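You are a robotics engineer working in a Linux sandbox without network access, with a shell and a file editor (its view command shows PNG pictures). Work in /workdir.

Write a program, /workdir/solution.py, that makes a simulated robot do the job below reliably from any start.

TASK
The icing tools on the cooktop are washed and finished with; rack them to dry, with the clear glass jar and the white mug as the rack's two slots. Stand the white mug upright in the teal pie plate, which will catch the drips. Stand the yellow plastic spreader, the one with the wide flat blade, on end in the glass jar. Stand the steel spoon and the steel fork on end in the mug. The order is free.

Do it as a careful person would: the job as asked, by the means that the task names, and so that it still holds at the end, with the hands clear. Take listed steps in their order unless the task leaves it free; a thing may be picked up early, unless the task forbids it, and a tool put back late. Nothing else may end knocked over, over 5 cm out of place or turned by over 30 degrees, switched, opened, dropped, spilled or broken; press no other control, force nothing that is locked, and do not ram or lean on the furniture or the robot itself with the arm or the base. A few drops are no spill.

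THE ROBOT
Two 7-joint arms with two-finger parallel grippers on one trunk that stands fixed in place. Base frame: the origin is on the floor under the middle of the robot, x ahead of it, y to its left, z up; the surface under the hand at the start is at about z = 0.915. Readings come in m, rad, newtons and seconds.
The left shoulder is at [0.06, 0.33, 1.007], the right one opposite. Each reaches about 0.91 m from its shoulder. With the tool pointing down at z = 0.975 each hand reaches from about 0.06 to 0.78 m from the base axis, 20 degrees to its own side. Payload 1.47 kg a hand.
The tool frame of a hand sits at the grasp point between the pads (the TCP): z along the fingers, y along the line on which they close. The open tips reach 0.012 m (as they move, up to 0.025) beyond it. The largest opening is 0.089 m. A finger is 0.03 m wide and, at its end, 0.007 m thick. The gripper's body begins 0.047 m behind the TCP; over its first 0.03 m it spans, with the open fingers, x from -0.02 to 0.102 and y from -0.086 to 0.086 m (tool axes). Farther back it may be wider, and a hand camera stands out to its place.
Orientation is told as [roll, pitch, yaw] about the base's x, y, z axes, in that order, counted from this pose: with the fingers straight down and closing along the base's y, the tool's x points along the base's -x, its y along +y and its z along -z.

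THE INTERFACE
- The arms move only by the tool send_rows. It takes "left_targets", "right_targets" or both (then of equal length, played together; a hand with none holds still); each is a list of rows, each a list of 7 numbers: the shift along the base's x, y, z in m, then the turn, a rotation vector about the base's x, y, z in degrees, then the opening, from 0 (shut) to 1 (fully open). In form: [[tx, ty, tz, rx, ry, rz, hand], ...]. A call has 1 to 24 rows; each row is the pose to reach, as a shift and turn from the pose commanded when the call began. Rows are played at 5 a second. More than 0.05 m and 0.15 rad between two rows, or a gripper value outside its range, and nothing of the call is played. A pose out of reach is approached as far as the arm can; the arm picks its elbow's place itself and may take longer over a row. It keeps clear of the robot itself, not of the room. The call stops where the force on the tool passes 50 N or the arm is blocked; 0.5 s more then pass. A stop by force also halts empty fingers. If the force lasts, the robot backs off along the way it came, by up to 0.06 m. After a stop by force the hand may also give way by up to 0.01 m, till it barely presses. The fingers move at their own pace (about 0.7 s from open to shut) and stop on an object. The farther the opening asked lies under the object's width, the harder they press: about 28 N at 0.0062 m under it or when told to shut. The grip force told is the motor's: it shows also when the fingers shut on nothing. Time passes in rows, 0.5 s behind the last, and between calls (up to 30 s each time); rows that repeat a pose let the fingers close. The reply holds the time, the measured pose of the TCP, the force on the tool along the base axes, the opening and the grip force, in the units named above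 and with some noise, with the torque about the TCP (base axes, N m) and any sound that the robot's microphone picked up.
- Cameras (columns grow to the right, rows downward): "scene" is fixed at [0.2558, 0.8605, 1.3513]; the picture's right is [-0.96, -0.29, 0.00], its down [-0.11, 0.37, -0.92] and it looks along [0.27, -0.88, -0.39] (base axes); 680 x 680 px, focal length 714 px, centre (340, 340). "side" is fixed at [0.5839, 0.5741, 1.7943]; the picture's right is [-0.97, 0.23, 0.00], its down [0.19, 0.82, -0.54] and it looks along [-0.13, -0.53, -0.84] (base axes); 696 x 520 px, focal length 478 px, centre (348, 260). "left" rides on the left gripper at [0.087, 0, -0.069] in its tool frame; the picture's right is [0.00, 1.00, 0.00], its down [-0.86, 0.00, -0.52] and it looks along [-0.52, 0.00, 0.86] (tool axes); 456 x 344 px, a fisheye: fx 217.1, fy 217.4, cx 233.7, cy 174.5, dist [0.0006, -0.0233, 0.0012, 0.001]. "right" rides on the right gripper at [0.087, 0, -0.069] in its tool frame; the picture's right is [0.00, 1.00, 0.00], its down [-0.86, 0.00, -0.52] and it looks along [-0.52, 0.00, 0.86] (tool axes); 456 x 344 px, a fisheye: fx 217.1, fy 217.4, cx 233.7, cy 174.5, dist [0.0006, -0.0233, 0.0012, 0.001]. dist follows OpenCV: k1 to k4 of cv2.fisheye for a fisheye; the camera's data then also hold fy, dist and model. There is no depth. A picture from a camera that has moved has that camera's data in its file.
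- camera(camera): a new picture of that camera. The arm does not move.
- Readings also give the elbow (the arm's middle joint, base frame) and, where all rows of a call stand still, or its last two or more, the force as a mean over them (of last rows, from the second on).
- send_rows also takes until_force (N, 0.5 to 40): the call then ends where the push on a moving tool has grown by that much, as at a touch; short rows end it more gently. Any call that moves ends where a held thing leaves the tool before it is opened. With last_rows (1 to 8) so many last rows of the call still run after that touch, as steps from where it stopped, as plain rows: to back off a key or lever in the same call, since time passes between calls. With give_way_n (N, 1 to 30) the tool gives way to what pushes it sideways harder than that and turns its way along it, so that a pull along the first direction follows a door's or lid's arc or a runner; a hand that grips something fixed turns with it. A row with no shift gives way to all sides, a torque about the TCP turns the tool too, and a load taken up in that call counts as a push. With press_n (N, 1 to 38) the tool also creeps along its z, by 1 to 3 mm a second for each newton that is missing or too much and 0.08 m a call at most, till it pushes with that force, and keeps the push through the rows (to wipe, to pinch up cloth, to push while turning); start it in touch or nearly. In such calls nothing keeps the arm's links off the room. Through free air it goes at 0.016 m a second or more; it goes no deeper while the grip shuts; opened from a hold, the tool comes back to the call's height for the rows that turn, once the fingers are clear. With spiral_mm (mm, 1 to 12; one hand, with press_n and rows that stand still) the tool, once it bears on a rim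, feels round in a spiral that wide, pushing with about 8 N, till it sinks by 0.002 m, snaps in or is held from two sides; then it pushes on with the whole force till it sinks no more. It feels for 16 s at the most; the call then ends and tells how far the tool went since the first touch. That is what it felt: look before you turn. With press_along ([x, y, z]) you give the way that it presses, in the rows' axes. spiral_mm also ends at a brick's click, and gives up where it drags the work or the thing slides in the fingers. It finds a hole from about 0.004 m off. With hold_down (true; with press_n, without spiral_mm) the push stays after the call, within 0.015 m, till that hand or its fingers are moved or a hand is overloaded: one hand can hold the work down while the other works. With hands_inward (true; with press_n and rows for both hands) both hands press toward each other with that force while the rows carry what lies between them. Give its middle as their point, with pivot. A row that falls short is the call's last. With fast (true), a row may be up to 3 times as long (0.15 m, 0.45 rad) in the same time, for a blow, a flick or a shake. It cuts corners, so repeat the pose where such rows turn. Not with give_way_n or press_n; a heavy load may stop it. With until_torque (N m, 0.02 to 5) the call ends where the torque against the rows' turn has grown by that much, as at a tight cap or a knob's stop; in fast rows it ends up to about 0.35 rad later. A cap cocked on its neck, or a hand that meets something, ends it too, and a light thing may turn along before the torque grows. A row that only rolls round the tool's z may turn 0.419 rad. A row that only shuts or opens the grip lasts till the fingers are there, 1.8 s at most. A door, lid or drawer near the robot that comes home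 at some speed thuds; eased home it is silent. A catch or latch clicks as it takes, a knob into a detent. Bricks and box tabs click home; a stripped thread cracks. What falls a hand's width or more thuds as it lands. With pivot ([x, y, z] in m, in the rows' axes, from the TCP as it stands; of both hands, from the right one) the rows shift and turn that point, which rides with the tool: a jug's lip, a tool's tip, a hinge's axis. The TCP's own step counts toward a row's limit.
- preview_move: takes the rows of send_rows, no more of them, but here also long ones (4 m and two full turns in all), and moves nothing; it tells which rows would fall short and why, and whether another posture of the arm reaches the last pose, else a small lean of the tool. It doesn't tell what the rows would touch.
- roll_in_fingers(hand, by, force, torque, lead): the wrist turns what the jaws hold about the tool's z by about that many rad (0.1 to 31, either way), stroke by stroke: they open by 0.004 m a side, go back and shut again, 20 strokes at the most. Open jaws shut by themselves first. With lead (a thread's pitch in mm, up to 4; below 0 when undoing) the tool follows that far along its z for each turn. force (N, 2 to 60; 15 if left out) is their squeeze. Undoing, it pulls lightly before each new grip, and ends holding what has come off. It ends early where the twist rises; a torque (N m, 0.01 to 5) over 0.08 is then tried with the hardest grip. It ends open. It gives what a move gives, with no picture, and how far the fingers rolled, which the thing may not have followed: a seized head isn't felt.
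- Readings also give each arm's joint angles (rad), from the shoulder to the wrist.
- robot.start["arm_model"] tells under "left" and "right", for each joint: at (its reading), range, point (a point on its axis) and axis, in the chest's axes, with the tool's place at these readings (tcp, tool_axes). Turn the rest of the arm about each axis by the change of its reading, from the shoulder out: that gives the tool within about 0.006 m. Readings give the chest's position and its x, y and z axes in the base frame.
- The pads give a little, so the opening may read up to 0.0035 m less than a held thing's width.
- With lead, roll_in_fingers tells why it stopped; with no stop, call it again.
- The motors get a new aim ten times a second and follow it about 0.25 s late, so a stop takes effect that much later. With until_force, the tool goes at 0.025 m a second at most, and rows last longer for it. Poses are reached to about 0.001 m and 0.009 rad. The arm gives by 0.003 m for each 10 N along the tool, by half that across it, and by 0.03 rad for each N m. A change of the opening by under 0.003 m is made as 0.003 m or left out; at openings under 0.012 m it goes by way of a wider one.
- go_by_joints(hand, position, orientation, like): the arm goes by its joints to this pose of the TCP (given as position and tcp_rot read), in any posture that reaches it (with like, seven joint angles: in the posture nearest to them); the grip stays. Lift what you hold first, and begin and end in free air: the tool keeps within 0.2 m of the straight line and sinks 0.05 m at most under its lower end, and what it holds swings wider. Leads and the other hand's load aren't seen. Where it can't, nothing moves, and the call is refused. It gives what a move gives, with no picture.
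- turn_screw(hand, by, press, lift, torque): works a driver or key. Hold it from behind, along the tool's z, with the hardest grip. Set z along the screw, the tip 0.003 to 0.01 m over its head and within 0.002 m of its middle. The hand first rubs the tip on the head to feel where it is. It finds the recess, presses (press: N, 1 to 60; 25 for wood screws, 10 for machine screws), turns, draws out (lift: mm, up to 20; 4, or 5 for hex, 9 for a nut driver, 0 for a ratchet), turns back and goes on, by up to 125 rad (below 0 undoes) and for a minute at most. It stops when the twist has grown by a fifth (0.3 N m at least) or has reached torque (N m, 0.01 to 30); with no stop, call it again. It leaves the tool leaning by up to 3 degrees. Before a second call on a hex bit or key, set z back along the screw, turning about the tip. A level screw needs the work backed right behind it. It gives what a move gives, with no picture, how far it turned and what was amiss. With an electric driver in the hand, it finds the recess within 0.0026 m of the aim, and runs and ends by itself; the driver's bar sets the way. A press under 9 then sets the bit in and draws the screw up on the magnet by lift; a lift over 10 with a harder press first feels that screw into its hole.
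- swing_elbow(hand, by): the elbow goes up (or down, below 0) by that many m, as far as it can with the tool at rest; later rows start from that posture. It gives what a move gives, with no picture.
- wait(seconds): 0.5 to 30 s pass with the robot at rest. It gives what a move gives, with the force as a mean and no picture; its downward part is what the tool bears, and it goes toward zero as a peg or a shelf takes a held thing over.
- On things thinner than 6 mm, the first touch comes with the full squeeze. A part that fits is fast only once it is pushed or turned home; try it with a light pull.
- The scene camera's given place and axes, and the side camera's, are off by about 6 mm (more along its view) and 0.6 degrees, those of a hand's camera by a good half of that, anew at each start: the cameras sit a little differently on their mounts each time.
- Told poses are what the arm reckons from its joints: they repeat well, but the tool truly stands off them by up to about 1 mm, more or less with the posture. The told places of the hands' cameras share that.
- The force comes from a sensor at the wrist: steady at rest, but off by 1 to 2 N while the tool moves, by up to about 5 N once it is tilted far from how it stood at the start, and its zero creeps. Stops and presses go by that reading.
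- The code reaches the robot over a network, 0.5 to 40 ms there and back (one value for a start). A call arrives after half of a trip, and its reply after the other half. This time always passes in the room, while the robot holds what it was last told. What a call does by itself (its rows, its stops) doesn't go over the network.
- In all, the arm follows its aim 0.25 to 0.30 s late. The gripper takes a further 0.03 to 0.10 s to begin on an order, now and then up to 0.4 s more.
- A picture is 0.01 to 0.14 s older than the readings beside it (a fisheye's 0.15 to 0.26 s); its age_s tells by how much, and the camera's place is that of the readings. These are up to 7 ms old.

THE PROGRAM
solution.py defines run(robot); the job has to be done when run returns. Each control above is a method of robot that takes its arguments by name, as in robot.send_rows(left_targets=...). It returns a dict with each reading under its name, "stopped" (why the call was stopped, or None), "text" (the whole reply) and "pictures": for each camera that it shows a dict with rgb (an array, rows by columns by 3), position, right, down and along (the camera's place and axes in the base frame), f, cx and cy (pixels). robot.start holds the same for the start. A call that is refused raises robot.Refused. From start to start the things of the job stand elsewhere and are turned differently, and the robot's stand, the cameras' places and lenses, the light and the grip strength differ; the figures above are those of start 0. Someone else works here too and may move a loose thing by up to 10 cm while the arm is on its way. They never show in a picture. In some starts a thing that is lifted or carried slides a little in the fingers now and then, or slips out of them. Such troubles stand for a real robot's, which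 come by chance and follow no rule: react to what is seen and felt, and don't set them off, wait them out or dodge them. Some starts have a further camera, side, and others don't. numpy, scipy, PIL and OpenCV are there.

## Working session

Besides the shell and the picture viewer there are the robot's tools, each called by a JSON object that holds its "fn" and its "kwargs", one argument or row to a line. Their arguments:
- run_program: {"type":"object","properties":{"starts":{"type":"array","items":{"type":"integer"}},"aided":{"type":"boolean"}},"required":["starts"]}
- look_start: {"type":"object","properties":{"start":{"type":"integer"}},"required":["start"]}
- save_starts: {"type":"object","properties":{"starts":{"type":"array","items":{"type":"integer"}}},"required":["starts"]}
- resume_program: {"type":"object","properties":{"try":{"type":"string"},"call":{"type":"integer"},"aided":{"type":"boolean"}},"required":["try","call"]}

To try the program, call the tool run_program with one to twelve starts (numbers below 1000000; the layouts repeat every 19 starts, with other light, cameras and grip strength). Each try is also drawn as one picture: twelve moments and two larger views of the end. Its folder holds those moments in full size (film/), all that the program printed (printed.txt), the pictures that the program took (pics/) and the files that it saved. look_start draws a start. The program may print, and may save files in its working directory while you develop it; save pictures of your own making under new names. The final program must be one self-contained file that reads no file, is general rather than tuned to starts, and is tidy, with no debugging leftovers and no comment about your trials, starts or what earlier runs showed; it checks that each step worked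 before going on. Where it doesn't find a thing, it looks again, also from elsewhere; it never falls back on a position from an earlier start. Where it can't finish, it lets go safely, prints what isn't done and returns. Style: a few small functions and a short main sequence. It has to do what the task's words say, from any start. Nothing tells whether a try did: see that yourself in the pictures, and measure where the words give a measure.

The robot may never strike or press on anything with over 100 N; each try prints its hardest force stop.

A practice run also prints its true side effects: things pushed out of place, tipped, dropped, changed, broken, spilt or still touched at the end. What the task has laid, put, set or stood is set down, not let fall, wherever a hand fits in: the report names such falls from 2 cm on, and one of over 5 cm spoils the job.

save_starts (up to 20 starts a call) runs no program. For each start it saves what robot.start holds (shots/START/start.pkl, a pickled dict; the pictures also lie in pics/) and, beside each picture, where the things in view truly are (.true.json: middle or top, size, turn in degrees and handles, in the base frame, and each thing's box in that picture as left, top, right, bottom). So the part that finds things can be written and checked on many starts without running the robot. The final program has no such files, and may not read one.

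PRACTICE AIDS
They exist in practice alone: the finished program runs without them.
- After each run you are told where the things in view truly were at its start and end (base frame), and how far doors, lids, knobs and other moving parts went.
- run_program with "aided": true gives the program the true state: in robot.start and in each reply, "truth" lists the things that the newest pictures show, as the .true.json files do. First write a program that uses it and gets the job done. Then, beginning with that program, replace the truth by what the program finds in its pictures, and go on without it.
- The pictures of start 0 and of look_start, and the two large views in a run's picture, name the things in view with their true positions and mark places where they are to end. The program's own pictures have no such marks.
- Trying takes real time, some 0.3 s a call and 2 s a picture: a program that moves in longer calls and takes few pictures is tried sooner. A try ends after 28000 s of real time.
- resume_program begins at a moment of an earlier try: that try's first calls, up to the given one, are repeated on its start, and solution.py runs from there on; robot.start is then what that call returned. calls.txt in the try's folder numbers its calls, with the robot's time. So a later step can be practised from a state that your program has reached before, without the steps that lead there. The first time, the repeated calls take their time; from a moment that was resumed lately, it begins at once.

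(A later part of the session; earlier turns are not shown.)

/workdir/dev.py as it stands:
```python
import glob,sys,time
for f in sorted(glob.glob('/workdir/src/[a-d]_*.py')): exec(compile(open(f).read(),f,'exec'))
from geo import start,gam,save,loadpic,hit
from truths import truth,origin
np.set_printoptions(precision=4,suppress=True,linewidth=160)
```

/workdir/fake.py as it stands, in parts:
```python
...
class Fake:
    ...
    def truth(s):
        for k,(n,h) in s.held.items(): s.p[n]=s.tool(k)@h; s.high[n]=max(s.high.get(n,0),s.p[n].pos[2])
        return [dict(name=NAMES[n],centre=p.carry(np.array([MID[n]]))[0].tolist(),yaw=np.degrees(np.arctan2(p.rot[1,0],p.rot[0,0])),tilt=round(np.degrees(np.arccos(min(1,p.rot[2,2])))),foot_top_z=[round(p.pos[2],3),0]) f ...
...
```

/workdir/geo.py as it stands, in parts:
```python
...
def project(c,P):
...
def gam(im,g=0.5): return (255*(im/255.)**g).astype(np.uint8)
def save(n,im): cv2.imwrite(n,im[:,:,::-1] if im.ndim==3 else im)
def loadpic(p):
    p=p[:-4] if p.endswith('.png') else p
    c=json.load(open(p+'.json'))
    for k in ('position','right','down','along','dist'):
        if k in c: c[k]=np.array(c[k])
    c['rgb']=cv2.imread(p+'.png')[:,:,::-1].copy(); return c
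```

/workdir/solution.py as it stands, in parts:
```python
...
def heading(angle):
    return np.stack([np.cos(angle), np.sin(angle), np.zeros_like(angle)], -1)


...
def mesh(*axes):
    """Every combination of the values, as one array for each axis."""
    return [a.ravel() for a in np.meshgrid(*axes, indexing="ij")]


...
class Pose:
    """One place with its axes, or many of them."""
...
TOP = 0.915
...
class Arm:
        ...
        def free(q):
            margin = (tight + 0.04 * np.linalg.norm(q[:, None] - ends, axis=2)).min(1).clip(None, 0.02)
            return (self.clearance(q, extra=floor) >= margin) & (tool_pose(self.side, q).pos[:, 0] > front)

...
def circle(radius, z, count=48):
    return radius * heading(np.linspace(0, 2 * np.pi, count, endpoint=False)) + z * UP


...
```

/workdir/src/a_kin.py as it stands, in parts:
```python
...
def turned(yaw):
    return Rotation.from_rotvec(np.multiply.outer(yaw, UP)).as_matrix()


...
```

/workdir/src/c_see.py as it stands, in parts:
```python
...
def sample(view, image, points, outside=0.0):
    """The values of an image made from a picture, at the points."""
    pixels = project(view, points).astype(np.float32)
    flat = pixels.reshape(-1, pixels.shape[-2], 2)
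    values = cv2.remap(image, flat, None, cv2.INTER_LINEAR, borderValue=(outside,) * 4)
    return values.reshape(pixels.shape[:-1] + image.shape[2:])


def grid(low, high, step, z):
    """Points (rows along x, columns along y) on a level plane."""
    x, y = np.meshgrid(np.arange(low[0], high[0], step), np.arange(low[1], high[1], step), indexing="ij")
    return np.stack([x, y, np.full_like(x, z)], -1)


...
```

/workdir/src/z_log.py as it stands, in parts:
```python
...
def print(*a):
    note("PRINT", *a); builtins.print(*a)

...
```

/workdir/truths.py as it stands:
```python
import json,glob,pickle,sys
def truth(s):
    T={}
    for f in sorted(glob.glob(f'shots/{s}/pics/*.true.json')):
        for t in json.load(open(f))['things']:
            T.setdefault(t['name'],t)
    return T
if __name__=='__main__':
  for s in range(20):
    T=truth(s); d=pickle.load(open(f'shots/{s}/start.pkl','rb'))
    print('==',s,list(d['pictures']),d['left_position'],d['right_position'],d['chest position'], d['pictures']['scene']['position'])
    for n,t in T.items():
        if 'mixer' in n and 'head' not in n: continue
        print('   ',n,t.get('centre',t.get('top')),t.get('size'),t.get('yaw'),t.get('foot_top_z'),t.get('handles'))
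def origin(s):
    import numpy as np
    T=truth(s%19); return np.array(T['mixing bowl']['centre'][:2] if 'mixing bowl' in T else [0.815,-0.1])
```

View /workdir/viz/o.jpg

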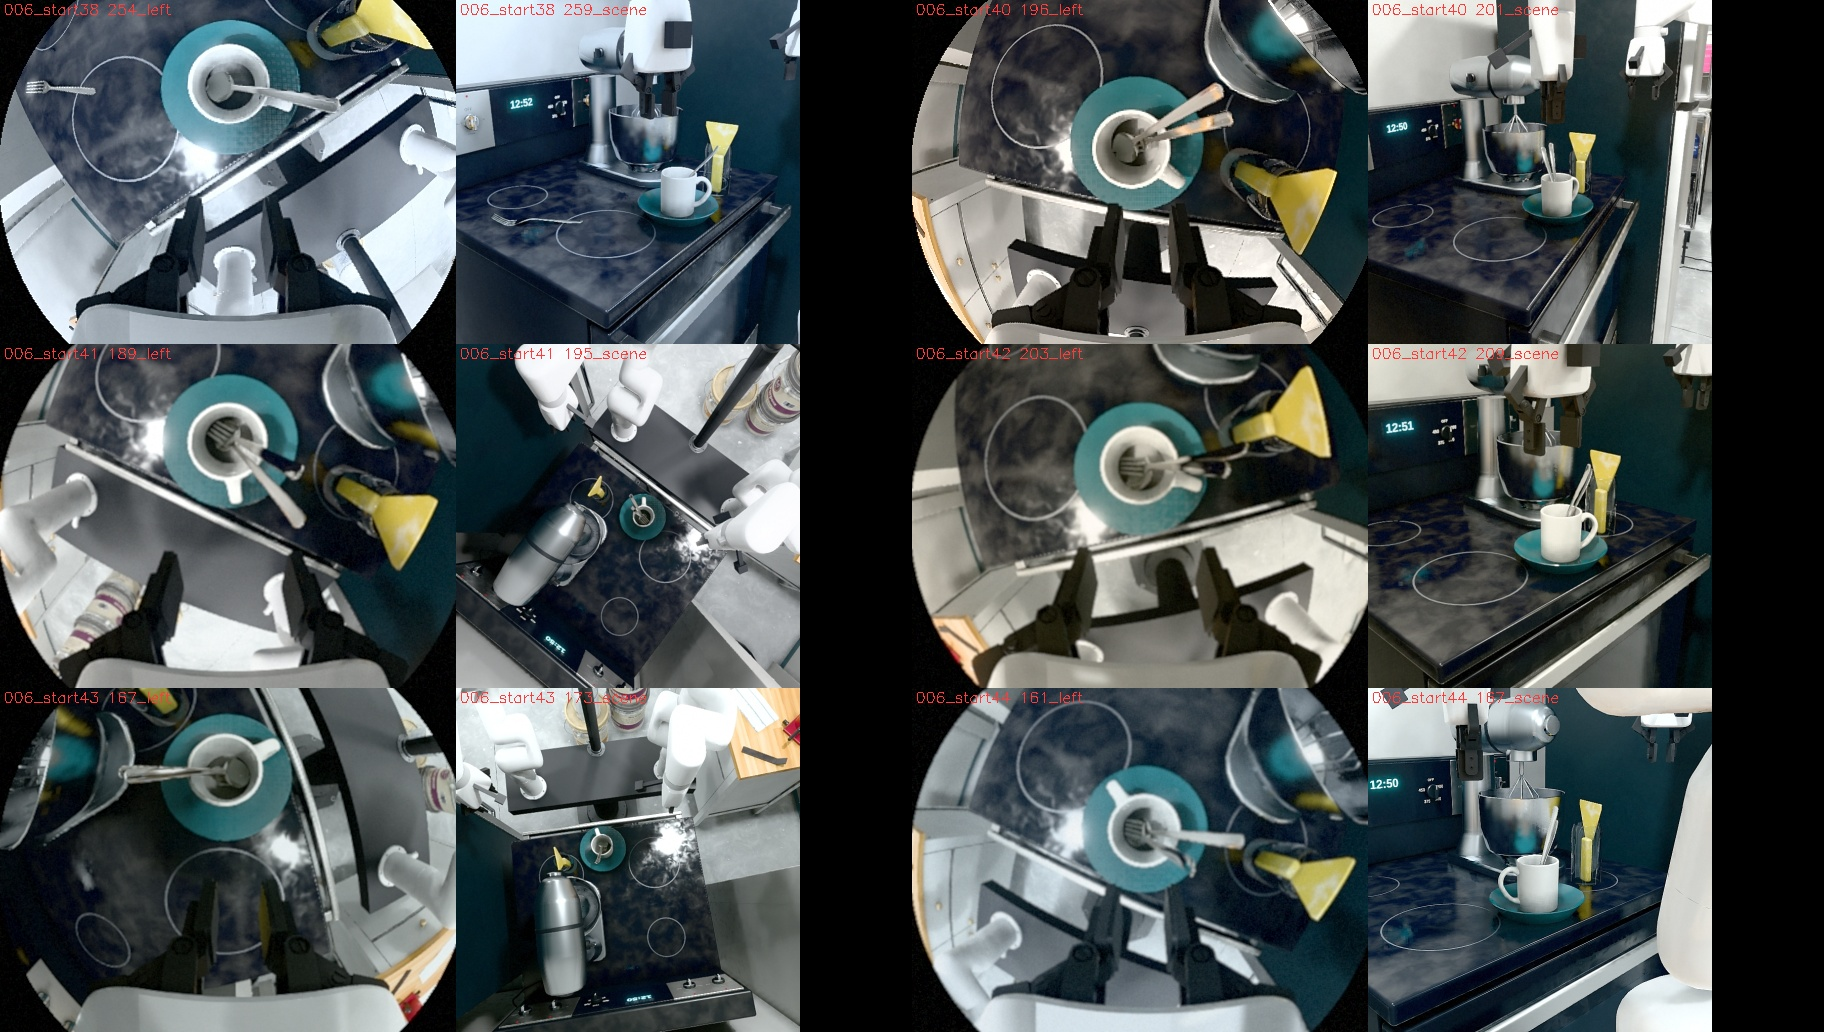

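```bash
cd /workdir && cat > data.py <<'E'
"""Recorded pictures with truth."""
import json,glob
import numpy as np
from geo import loadpic
NAMES = {'mug': 'mug', 'plate': 'pie plate', 'jar': 'glass jar', 'spreader': 'plastic spreader', 'spoon': 'spoon', 'fork': 'fork'}
def runs(): return [d for d in sorted(glob.glob('/workdir/runs/*')) if glob.glob(d+'/shots.jsonl')]
def shots(d):
    if not d.startswith('/'): d=glob.glob('/workdir/runs/*'+d)[-1]
    S=[json.loads(l) for l in open(d+'/shots.jsonl')]
    P=[p for p in sorted(glob.glob(d+'/pics/*.png')) if not p.split('/')[-1].startswith('000')]
    for s,p in zip(S,P): s['file']=p; s['run']=d.split('/')[-1]
    return [s for s in S if 'file' in s]
def view(s):
    v=loadpic(s['file'])
    if s['camera'] in ('left','right'): v['gap']=s['arms'][s['camera']]['gap']
    return v
E
cat > t.py <<'E'
from data import *
from geo import *
ims=[]
for d in runs()[1:]:
    row=[]
    for s in shots(d):
        if s['tag']!='survey' or s['camera']=='scene' or len(row)>=5: continue
        v=view(s); c=np.array(s['truth']['glass jar']['centre']); uv=project(v,c[None])[0].round().astype(int)
        im=np.pad(v['rgb'],((300,300),(300,300),(0,0)))[uv[1]+300-60:uv[1]+300+60,uv[0]+300-60:uv[0]+300+60]
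        if im.shape[:2]!=(120,120): im=np.zeros((120,120,3),np.uint8)
        row.append(cv2.resize(gam(im,.7),None,fx=2,fy=2,interpolation=cv2.INTER_CUBIC))
    ims.append(np.hstack([row[i] for i in (0,2,3,4)]))
ims=ims[:12]
save('viz/o.jpg',np.hstack([np.vstack(ims[:6]),np.vstack(ims[6:12])]))
E
python3 t.py
```

```text
Traceback (most recent call last):
  File "/workdir/t.py", line 14, in <module>
    save('viz/o.jpg',np.hstack([np.vstack(ims[:6]),np.vstack(ims[6:12])]))
                     ~~~~~~~~~^^^^^^^^^^^^^^^^^^^^^^^^^^^^^^^^^^^^^^^^^^^
ValueError: all the input array dimensions except for the concatenation axis must match exactly, but along dimension 0, the array at index 0 has size 1440 and the array at index 1 has size 1200
```

View /workdir/viz/o.jpg

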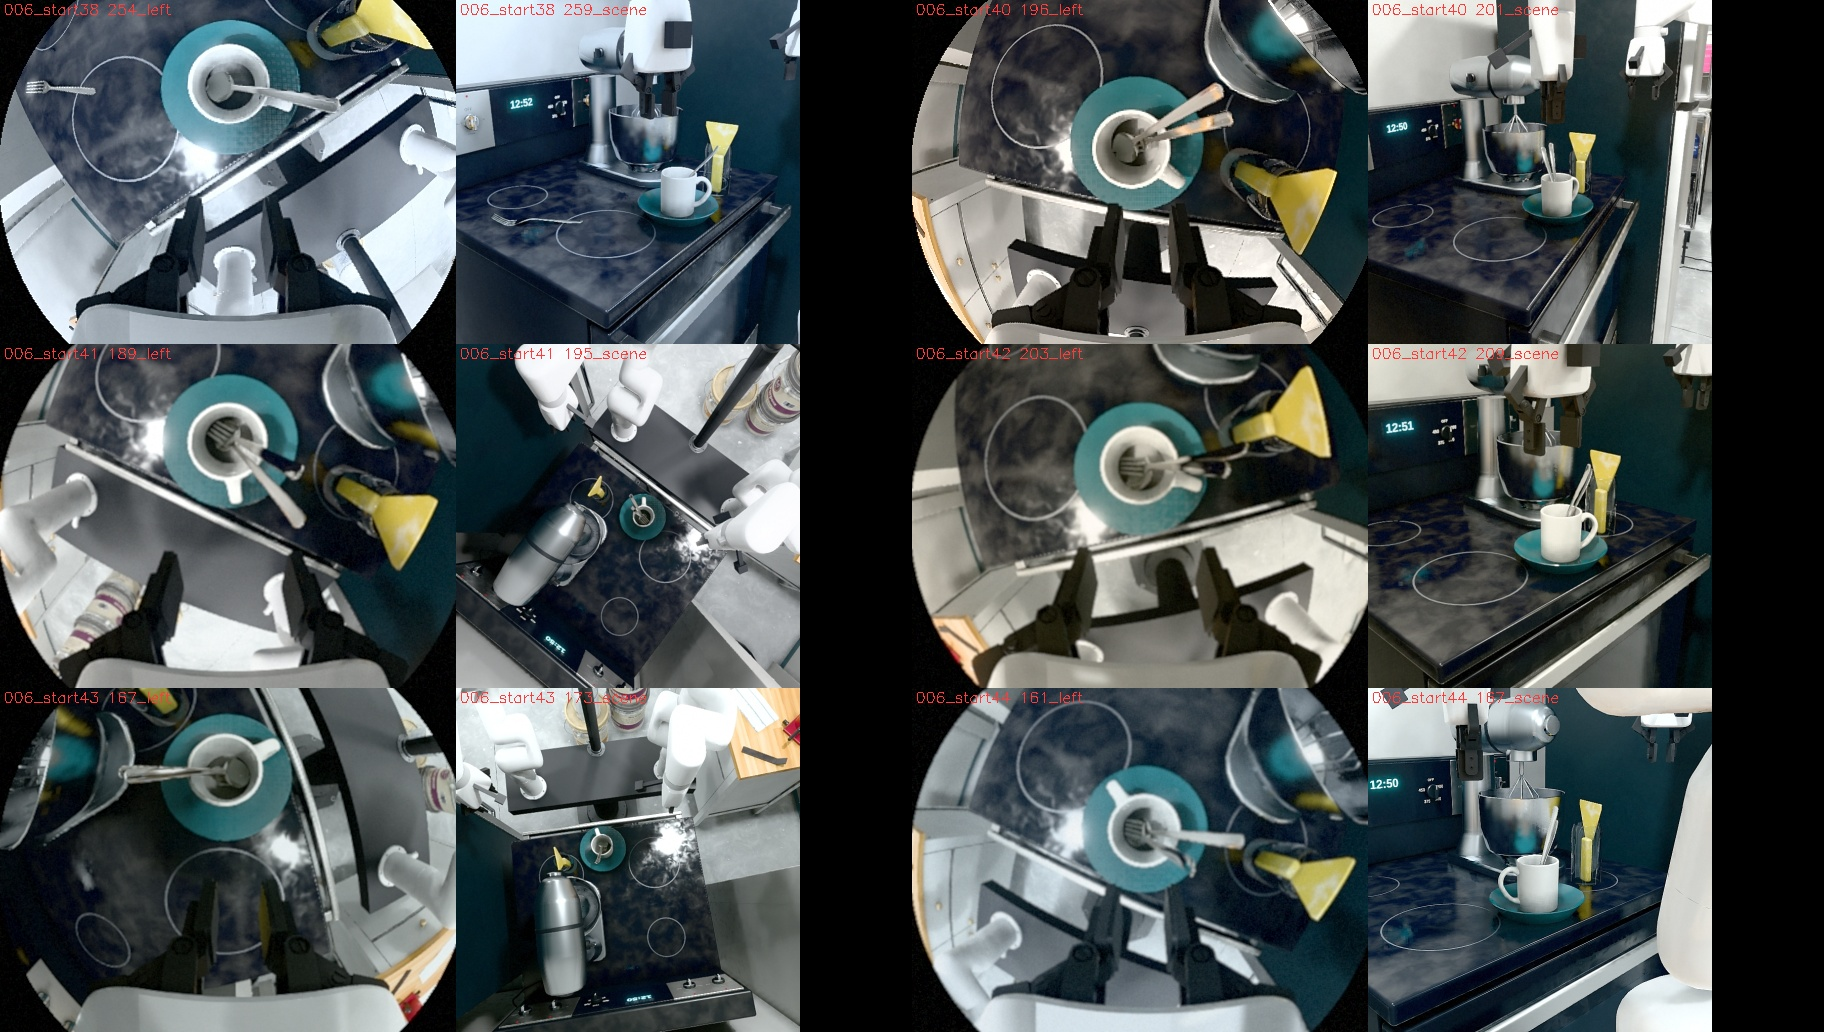

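```bash
cd /workdir && sed -i 's/runs()\[1:\]/runs()/' t.py && python3 t.py
```

```text
(no output)
```

View /workdir/viz/o.jpg

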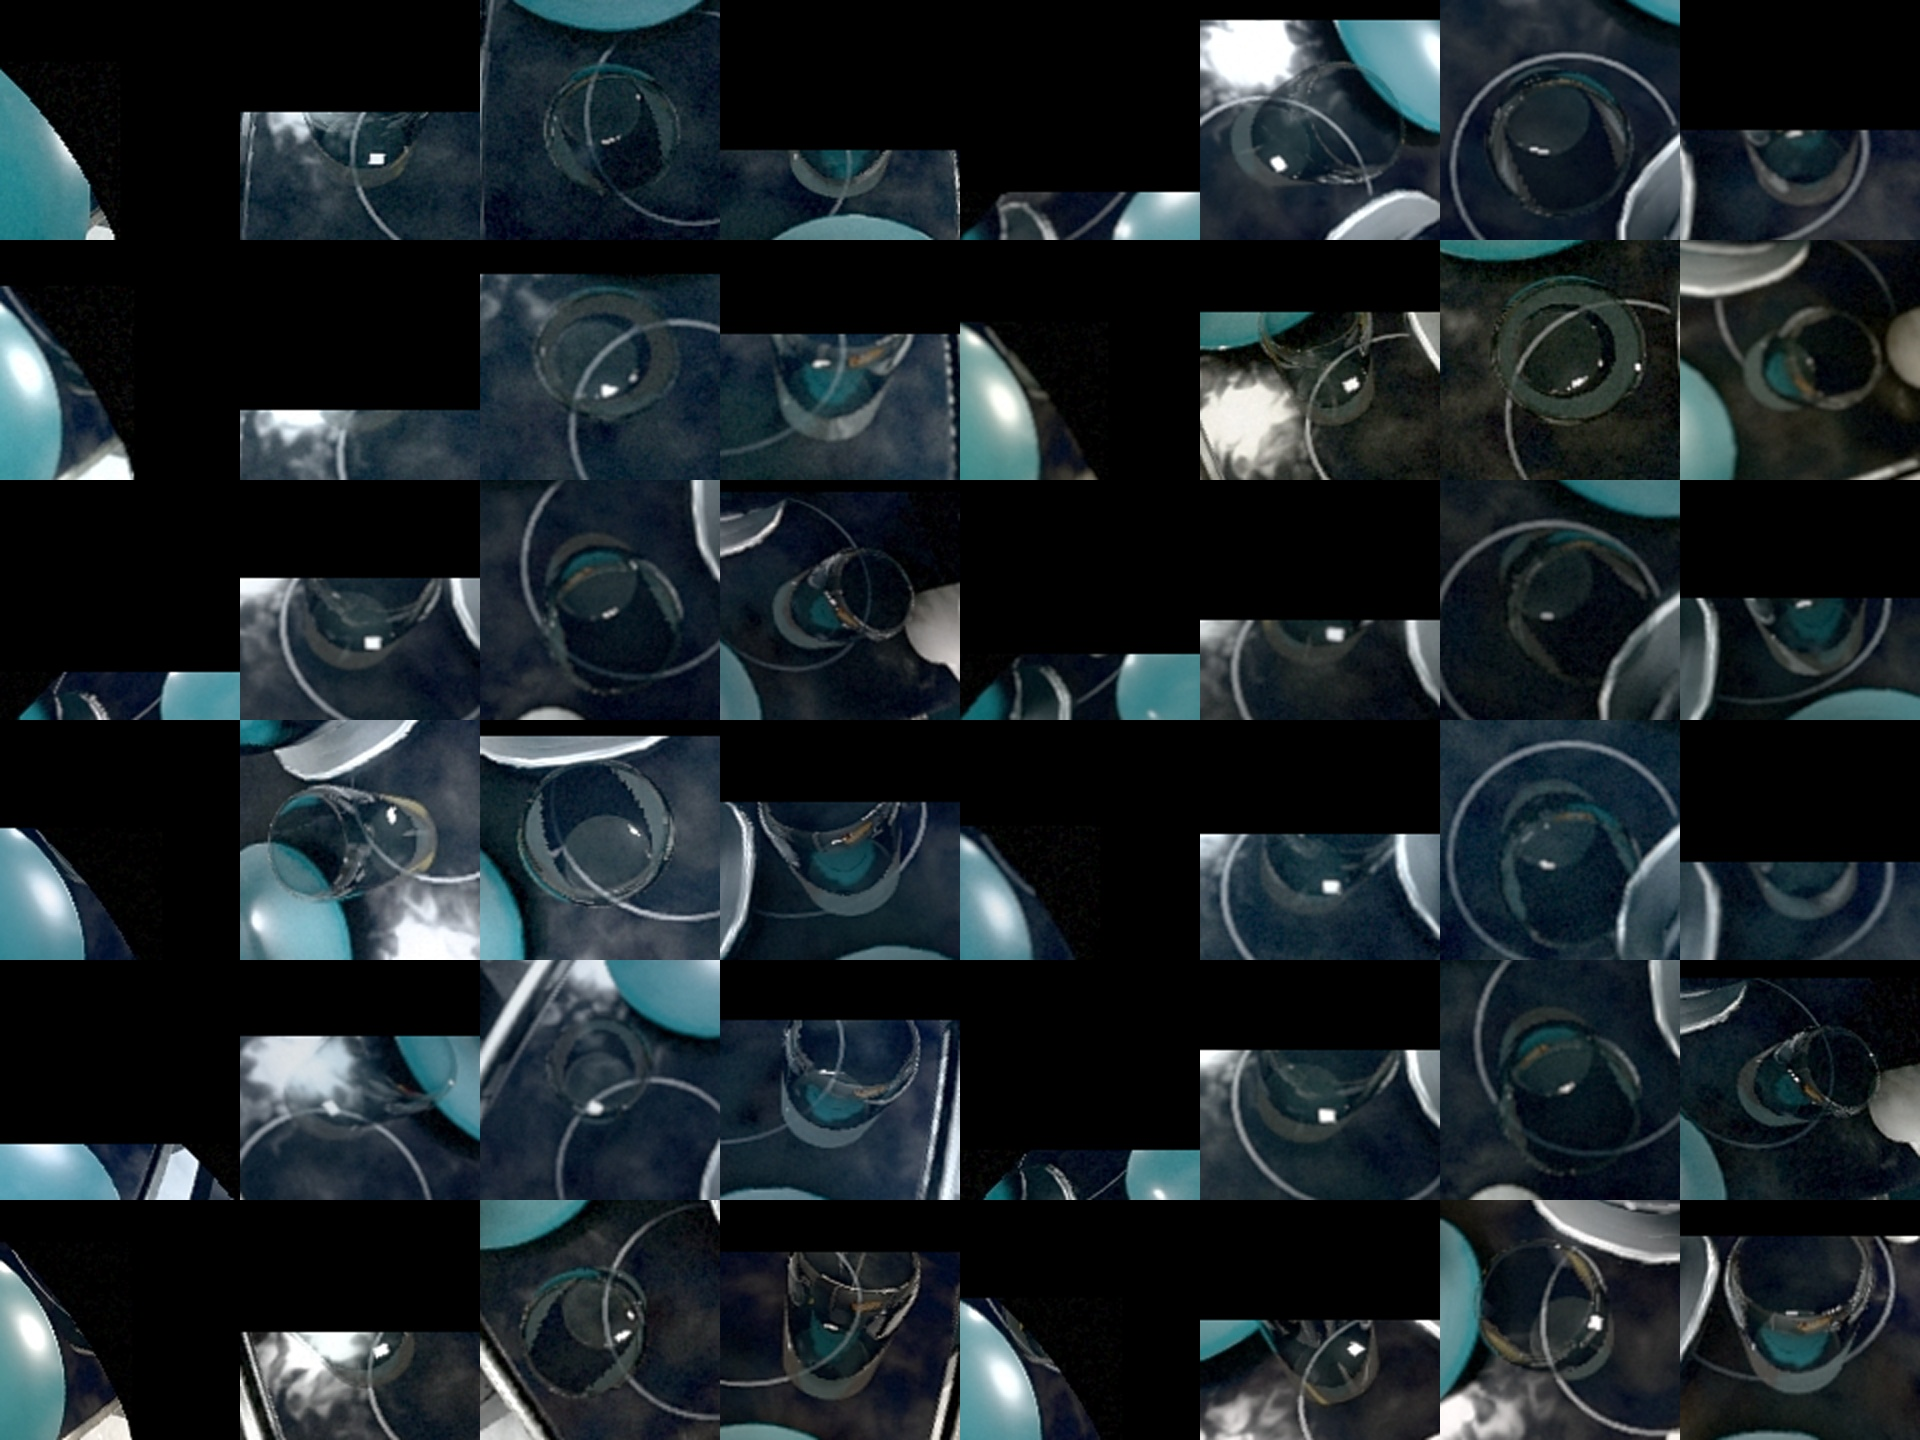

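```bash
cd /workdir && cat > t.py <<'E'
from data import *
from dev import *
def crop(v,t,res=.001):
    yaw=np.radians(t['yaw']); g=grid((-.04,-.12),(.04,.12),res,0)[...,[1,0,2]]
    P=np.array([*t['centre'][:2],.923])+g@turned(yaw).T
    return gam(sample(v,v['rgb'],P),.7)
rows=[]
for d in runs():
    S=shots(d); row=[]
    for n in ('spoon','fork'):
        sv=[s for s in S if s['tag']=='survey' and s['camera']!='scene'][:2]; cf=[s for s in S if s['tag']=='confirm '+n][:2]
        L=[crop(view(s),s['truth'][n]) for s in sv+cf]
        row+=L+[0*L[0]]*(4-len(L))
    rows.append(np.hstack(row))
save('viz/o.jpg',np.vstack(rows))
E
python3 t.py
```

```text
(no output)
```

View /workdir/viz/o.jpg

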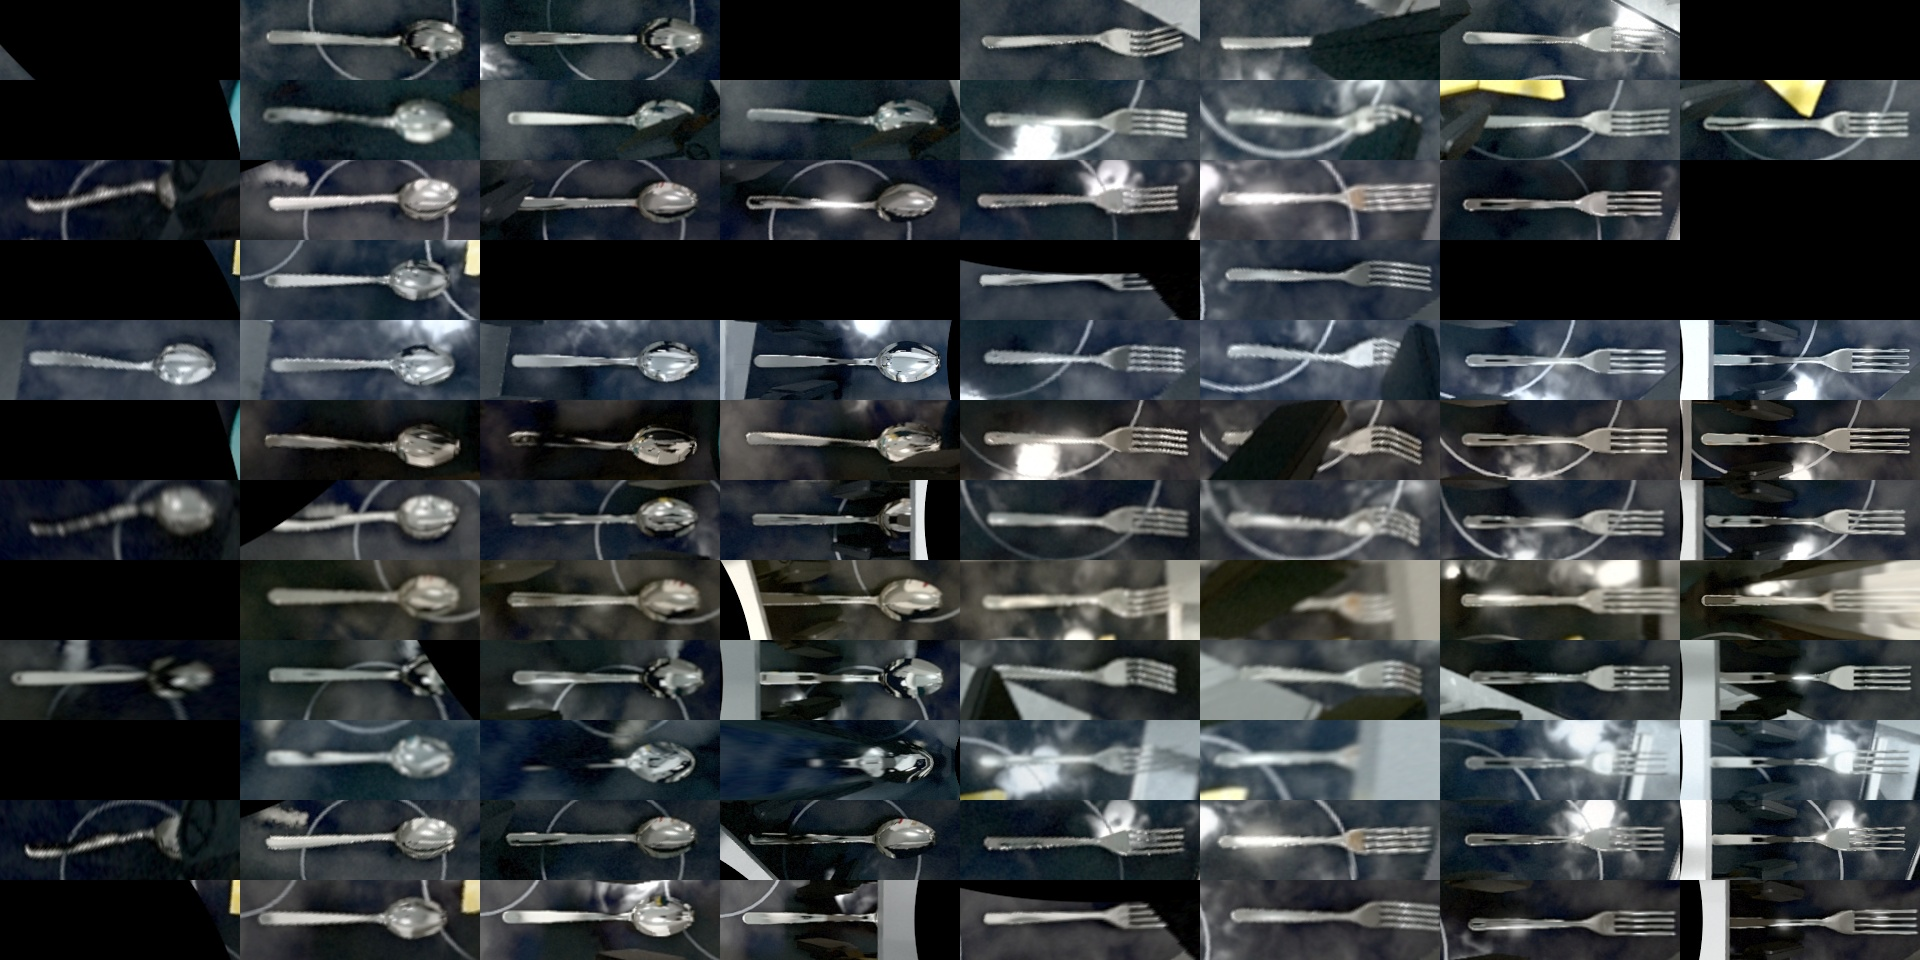

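```bash
cd /workdir && cat > t.py <<'E'
from data import *
from dev import *
groups={}
for d in runs():
    for s in shots(d):
        if s['camera'] in('left','right'):
            a=s['arms'][s['camera']]
            for g in (.0888,.056,.04,.025,.008):
                if abs(a['gap']-g)<.0012: groups.setdefault(g,[]).append(s)
ims=[]
for g in (.0888,.056,.04,.025,.008):
    V=[view(s) for s in groups[g][:60]]; A=np.array([v['rgb'] for v in V]); print(g,len(V),V[0]['f'],V[-1]['f'],V[0]['cx'],V[-1]['cx'],V[0]['cy'],V[-1]['cy'])
    im=gam(np.percentile(A,75,axis=0),.7).copy()
    v=dict(V[0],position=np.array([.087,0,-.069]),right=np.array([0,1.,0]),down=np.array([-.856,0,-.517]),along=np.array([-.517,0,.856]))
    for sg in(1,-1):
        F=np.array([[x,sg*(g/2+y),z] for x,y,z in [(.016,0,.025),(.016,.009,.025),(-.016,0,.025),(-.016,.009,.025),(.016,0,-.03),(.016,.03,-.03),(-.016,0,-.03),(-.016,.03,-.03)]])
        cv2.polylines(im,[cv2.convexHull(project(v,F).round().astype(np.int32))],True,(255,0,0))
    ims.append(im)
ims.append(gam(np.max([view(s)['rgb'] for s in groups[.0888][:200]],0)))
save('viz/o.jpg',np.vstack([np.hstack(ims[:3]),np.hstack(ims[3:])]))
for d in runs():
    v=loadpic(d+'/pics/000_left.png'); w=loadpic(d+'/pics/000_right.png'); print(v['rgb'].shape,v['f'],v['cx'],v['cy'],w['f'],w['cx'],w['cy'],v['model'])
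E
python3 t.py
```

```text
0.0888 60 217.1 217.1 233.7 233.7 174.5 174.5
0.056 29 217.1 217.1 233.7 233.7 174.5 174.5
0.04 58 217.1 217.1 233.7 233.7 174.5 174.5
0.025 48 217.1 217.1 233.7 233.7 174.5 174.5
0.008 60 217.1 217.1 233.7 233.7 174.5 174.5
(344, 456, 3) 217.1 233.7 174.5 217.1 233.7 174.5 fisheye
(344, 456, 3) 217.1 233.7 174.5 217.1 233.7 174.5 fisheye
(344, 456, 3) 217.1 233.7 174.5 217.1 233.7 174.5 fisheye
(344, 456, 3) 217.1 233.7 174.5 217.1 233.7 174.5 fisheye
(344, 456, 3) 217.1 233.7 174.5 217.1 233.7 174.5 fisheye
(344, 456, 3) 217.1 233.7 174.5 217.1 233.7 174.5 fisheye
(344, 456, 3) 217.1 233.7 174.5 217.1 233.7 174.5 fisheye
(344, 456, 3) 217.1 233.7 174.5 217.1 233.7 174.5 fisheye
(344, 456, 3) 217.1 233.7 174.5 217.1 233.7 174.5 fisheye
(344, 456, 3) 217.1 233.7 174.5 217.1 233.7 174.5 fisheye
(344, 456, 3) 217.1 233.7 174.5 217.1 233.7 174.5 fisheye
(344, 456, 3) 217.1 233.7 174.5 217.1 233.7 174.5 fisheye
```

View /workdir/viz/o.jpg

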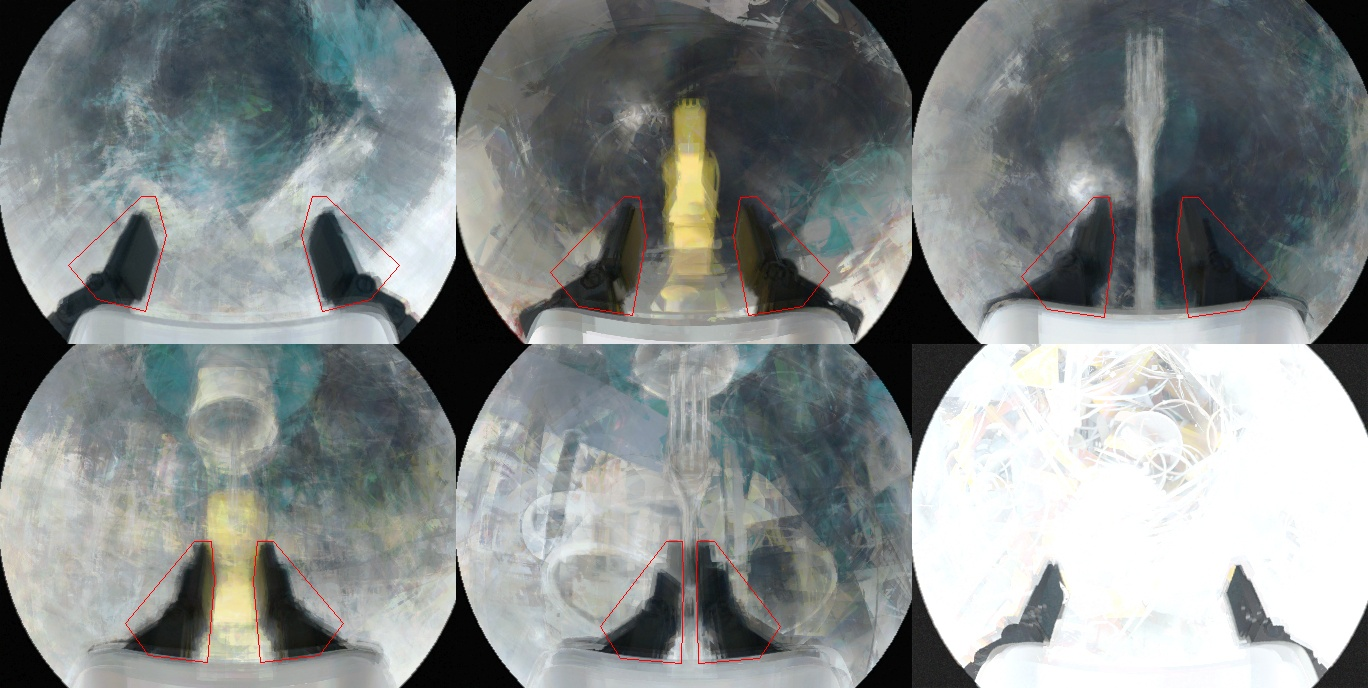

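```bash
cd /workdir && cp -r src old/src_aided && cp solution.py old/solution_aided.py && cat > src/c_see.py <<'E'


# ---------------------------------------------------------------- the hand cameras

CAMERA = Pose([0.087, 0, -0.069], np.array([[0, -.856, -.517], [1, 0, 0], [0, -.517, .856]]))
# Corners of a finger: place in the tool frame, and how far each moves along y with the opening.
FINGER = np.array([[x, y, z, spread] for x in (-.016, .016)
                   for y, z, spread in ((-.001, .025, .5), (.009, .025, .5), (-.001, -.03, .5), (.045, -.034, .4))])
# The burner rings that the mixer does not hide: middle (from the bowl's axis) and radius.
RINGS = np.array([[-0.136, 0.323, 0.103], [0.161, 0.322, 0.073], [-0.137, -0.057, 0.088]])


def grid(low, high, step, z):
    """Points (rows along x, columns along y) on a level plane."""
    x, y = np.meshgrid(np.arange(low[0], high[0], step), np.arange(low[1], high[1], step), indexing="ij")
    return np.stack([x, y, np.full_like(x, z)], -1)


def nudge(values):
    """The pose made of a shift and a rotation vector."""
    return Pose(values[..., :3], Rotation.from_rotvec(values[..., 3:]).as_matrix())


class View:
    """A fisheye picture from a hand, with the part of it that the gripper leaves free."""

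    def __init__(self, picture, side, gap):
        self.picture, self.side = picture, side
        self.pose = Pose(picture["position"], np.column_stack([picture[k] for k in ("right", "down", "along")]))
        self.colour = np.sqrt(picture["rgb"].astype(np.float32) / 255)
        self.free = np.zeros(self.colour.shape[:2], np.float32)
        cv2.circle(self.free, (round(picture["cx"]), round(picture["cy"])), round(1.05 * picture["f"]), 1.0, -1)
        self.free[round(picture["cy"] + 0.57 * picture["f"]):] = 0
        for hand in (1, -1):
            corners = (FINGER[:, :3] + gap * FINGER[:, 3:] * [0, 1, 0]) * [1, hand, 1]
            cv2.fillConvexPoly(self.free, cv2.convexHull(self.pixels(corners, CAMERA).round().astype(np.int32)), 0.0)

    def pixels(self, points, pose=None):
        """Column and row of each point, as seen from the camera's pose or from another one."""
        pose, lens = pose or self.pose, self.picture
        x, y, z = np.moveaxis(((points - pose.pos) @ pose.rot).astype(np.float32), -1, 0)
        aside = np.hypot(x, y) + 1e-9
        angle = np.arctan2(aside, z)
        scale = angle * np.polyval(np.float32([*lens["dist"][::-1], 1]), angle ** 2) / aside
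        return np.stack([lens["cx"] + lens["f"] * x * scale, lens["cy"] + lens["fy"] * y * scale], -1)

    def sample(self, image, points, pose=None):
        """The values at the points of an image made from this picture."""
        pixels = self.pixels(points, pose).astype(np.float32)
        values = cv2.remap(image, pixels.reshape(-1, pixels.shape[-2], 2), None, cv2.INTER_LINEAR)
        return values.reshape(pixels.shape[:-1] + image.shape[2:])

    def thin_lines(self):
        return cv2.morphologyEx(self.colour.mean(2), cv2.MORPH_TOPHAT, np.ones((5, 5))) * self.free


def find_cooktop(views):
    """Where the kitchen stands, from the burner rings; None if they are not seen."""
    step = 0.002
    points = grid((0.1, -0.7), (1.3, 0.7), step, TOP)
    lines = sum(view.sample(view.thin_lines().clip(0, 0.08), points) for view in views)
    lines = cv2.GaussianBlur(lines, (0, 0), 1) - cv2.GaussianBlur(lines, (0, 0), 5)
    stencil = np.zeros((451, 451), np.float32)
    for x, y, radius in RINGS / step:
        cv2.circle(stencil, (round(y) + 225, round(x) + 225), round(radius), 1.0)
    score = cv2.filter2D(lines, -1, stencil / stencil.sum(), borderType=cv2.BORDER_CONSTANT)
    best = np.unravel_index(score.argmax(), score.shape)
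    rival = score[np.linalg.norm(points - points[best], axis=2) > 0.03].max()
    return points[best][:2], score[best], rival


def ring_sightings(view, origin):
    """Sight lines (in the camera's axes) to the burner rings as they show in a view, and the ring of each."""
    ring, angle = mesh(np.arange(len(RINGS)), np.linspace(0, 2 * np.pi, 90, endpoint=False))
    radii = RINGS[ring, 2:] + np.linspace(-0.012, 0.012, 61)
    spokes = (np.c_[RINGS[ring, :2] + origin, np.full(len(ring), TOP)][:, None]
              + radii[..., None] * heading(angle)[:, None])
    lines = ndimage.gaussian_filter1d(view.sample(view.thin_lines(), spokes), 2)
    clear = (lines.max(1) > 0.04) & (lines.max(1) > 4 * np.median(lines, 1))
    points = spokes[np.arange(len(ring)), lines.argmax(1)][clear]
    return (points - view.pose.pos) @ view.pose.rot, RINGS[ring[clear]]


def calibrate(views, origin):
    """How each hand's camera sits off its told place, and the kitchen's place, such that the rings fit best."""
    sightings = [ring_sightings(view, origin) for view in views]
    spread = np.array([.002, .002, .003, .004, .004, .004] * 2 + [.01, .01])

    def unpack(values):
        values = values * spread
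        return {"left": nudge(values[:6]), "right": nudge(values[6:12])}, origin + values[12:]

    def misfit(values):
        (mounts, middle), errors = unpack(values), [values]
        for view, (rays, rings) in zip(views, sightings):
            pose = view.pose @ mounts[view.side]
            rays = rays @ pose.rot.T
            hits = pose.pos + rays * (TOP - pose.pos[2]) / rays[:, 2:]
            error = np.linalg.norm(hits[:, :2] - middle - rings[:, :2], axis=1) - rings[:, 2]
            errors.append(0.7 * np.tanh(error / (0.005 * np.linalg.norm(rays, axis=1))))
        return np.concatenate(errors)

    return unpack(least_squares(misfit, np.zeros(14)).x)
E
cat >> data.py <<'E'
def mk(s):
    from dev import View
    return View(loadpic(s['file']),s['camera'],s['arms'][s['camera']]['gap'])
def first_views(d,n=5):
    from dev import View
    V=[View(loadpic(d+f'/pics/000_{k}.png'),k,.0888) for k in('left','right')]
    return V+[mk(s) for s in [s for s in shots(d) if s['tag']=='survey' and s['camera']!='scene'][:n]]
def number(d): return int(d.split('start')[-1])
E
cat > t.py <<'E'
from data import *
from dev import *
import dev
D=[]
for d in runs():
    V=first_views(d); o=origin(number(d)); f=find_cooktop(V[:2])
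    D.append((d,V,o,f))
# joint fit of ring geometry
S=[[ring_sightings(v,o) for v in V] for d,V,o,f in D]
sp=np.array([.002,.002,.003,.004,.004,.004]*2)
def res(p,show=False):
    R=RINGS+p[:9].reshape(3,3)*.001; out=[p[10:]]
    for k,(d,V,o,f) in enumerate(D):
        q=p[10+12*k:22+12*k]*sp; M={'left':nudge(q[:6]),'right':nudge(q[6:])}; E=[]
        for v,(rays,rings) in zip(V,S[k]):
            idx=np.argmin(np.abs(rings[:,None]-RINGS).sum(2),1); pose=v.pose@M[v.side]; r=rays@pose.rot.T
            h=pose.pos+r*(TOP+p[9]*.001-pose.pos[2])/r[:,2:]; e=np.linalg.norm(h[:,:2]-o-R[idx,:2],axis=1)-R[idx,2]
            out.append(.7*np.tanh(e/(.005*np.linalg.norm(r,axis=1)))); E.append('%d:%.2f'%(len(e),1000*np.median(np.abs(e)) if len(e) else 0))
        if show: print(d[-8:],(q*1000).round(1),*E)
    return np.concatenate(out)
from scipy.optimize import least_squares
r=least_squares(res,np.zeros(10+12*len(D)),max_nfev=40); res(r.x,True); print(RINGS+r.x[:9].reshape(3,3)*.001,r.x[9])
print([( (f[0]-o).round(3).tolist(),round(float(f[1]/f[2]),1)) for d,V,o,f in D])
E
time python3 t.py
```

```text
_start20 [-1.6 -0.6  4.2 -0.6 -2.6  4.3 -1.6  3.  -2.4 -8.2  1.  -2.8] 110:0.51 100:0.56 79:0.39 172:0.40 48:0.22 58:0.43 152:0.37
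_start21 [ 1.6  0.6  0.1  2.7  2.   4.7  0.6  1.3  1.8 -2.5  0.1  1. ] 52:1.63 77:0.40 70:0.31 184:0.48 48:0.17 73:0.24 148:0.50
_start28 [ 2.  -0.1 -3.4  4.5  4.2  1.3 -1.1  2.5 -5.2 -5.7 -2.3  3.7] 126:0.55 137:0.40 136:0.98 170:0.86 46:0.26 69:0.67 189:0.50
_start30 [-0.4  3.2 -4.4 -4.4  3.8 -4.9  1.4 -2.5 -1.2 -0.7 -2.5 -4.5] 79:0.58 36:9.30 60:0.25 155:0.48 116:1.60 110:1.35 172:0.69
_start38 [ 2.1  2.6 -1.5  1.1 -2.9  3.4 -1.4  3.2  0.3 -1.2  5.8  4.3] 149:1.08 101:0.34 169:0.26 187:1.57 73:0.77 147:0.50 180:0.57
_start40 [-0.2 -1.2  5.2 -0.7  0.8  2.4  3.8 -0.2  3.9  2.7  2.5  2.5] 150:0.76 98:0.68 76:0.24 155:0.34 51:0.27 68:0.34 190:0.51
_start41 [ 0.9 -3.  -1.4 -2.2  1.8 -1.3  2.7  0.7 -9.   1.1  3.2  1. ] 163:1.17 150:0.51 126:0.54 165:0.80 77:2.98 108:0.52 124:0.84
_start42 [ 0.1  1.4 -1.3 -2.9 -1.9  9.4 -2.3  2.4  1.5 -0.5 -1.   2.9] 51:1.59 75:1.25 64:0.82 175:0.85 53:0.27 62:3.36 137:3.76
_start43 [-1.8  4.3 -1.9 -5.8 -4.7 -2.8 -0.7  3.5  3.1 -6.  -2.1  1.6] 167:0.61 100:0.30 126:1.23 171:0.47 53:0.64 106:0.38 162:0.36
_start44 [ 1.3  1.4 -0.  -1.8  0.4 -1.  -0.  -1.2 -2.2  1.6 -0.9 -0.2] 62:0.55 94:0.42 64:0.63 167:0.33 49:0.48 94:0.29 121:0.98
_start47 [ 0.3  1.7 -1.4  2.1 -2.3  0.2  1.7  2.6  3.1 -3.1  0.8  4.5] 129:0.48 116:0.31 136:0.76 172:0.50 48:0.60 67:0.21 183:0.37
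_start49 [ 1.3  3.1 -0.8 -3.4  9.2 -4.7  2.5  1.2 -1.9  2.4  3.8 -3.4] 127:0.47 78:0.95 68:0.49 185:1.94 49:0.37 123:0.71 177:0.80
[[-0.1343  0.3249  0.1036]
 [ 0.1671  0.3247  0.0737]
 [-0.1349 -0.0559  0.0883]] -0.8013471474311067
[([-0.009, -0.004], 1.6), ([-0.001, 0.0], 2.9), ([0.001, -0.004], 3.2), ([-0.011, -0.002], 2.3), ([-0.003, -0.002], 4.5), ([0.001, -0.004], 2.3), ([0.003, -0.002], 4.4), ([-0.003, 0.002], 4.3), ([-0.009, 0.004], 5.9), ([-0.001, 0.0], 4.0), ([-0.003, 0.0], 4.3), ([-0.005, -0.006], 4.3)]
real	0m40.623s
user	0m48.587s
sys	0m0.805s
```

```bash
cd /workdir && sed -i 's/^RINGS = .*/RINGS = np.array([[-0.1345, 0.325, 0.1036], [0.167, 0.325, 0.0737], [-0.1345, -0.056, 0.0883]])/' src/c_see.py && cat > t.py <<'E'
from data import *
from dev import *
ims=[]
for nm,ks in (('start42',(0,1,5,6)),('start30',(1,4)),('start41',(4,)),('start49',(3,))):
    d=[r for r in runs() if r.endswith(nm)][0]; V=first_views(d); o0=find_cooktop(V[:2])[0]; M,o=calibrate(V,o0); print(nm,o0-origin(number(d)),o-origin(number(d)))
    for k in ks:
        v=V[k]; rays,_=ring_sightings(v,o0); im=(v.colour*255).astype(np.uint8).copy()
        for p in v.pixels(rays,Pose([0,0,0])): cv2.circle(im,p.round().astype(int),1,(255,0,0),-1)
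        for x,y,r in RINGS:
            for p in v.pixels(np.r_[o+[x,y],TOP]+r*heading(np.linspace(0,6.28,40)),v.pose@M[v.side]): cv2.circle(im,p.round().astype(int),1,(0,255,0),-1)
        ims.append(im)
save('viz/o.jpg',np.vstack([np.hstack(ims[:4]),np.hstack(ims[4:])]))
E
time python3 t.py
```

```text
start42 [-0.005  0.002] [ 0.0011 -0.0001]
start30 [-0.013  0.   ] [-0.0005 -0.0008]
start41 [-0.001 -0.002] [-0.0007  0.0008]
start49 [-0.007 -0.008] [ 0.0005 -0.0001]
real	0m1.729s
user	0m2.298s
sys	0m0.173s
```

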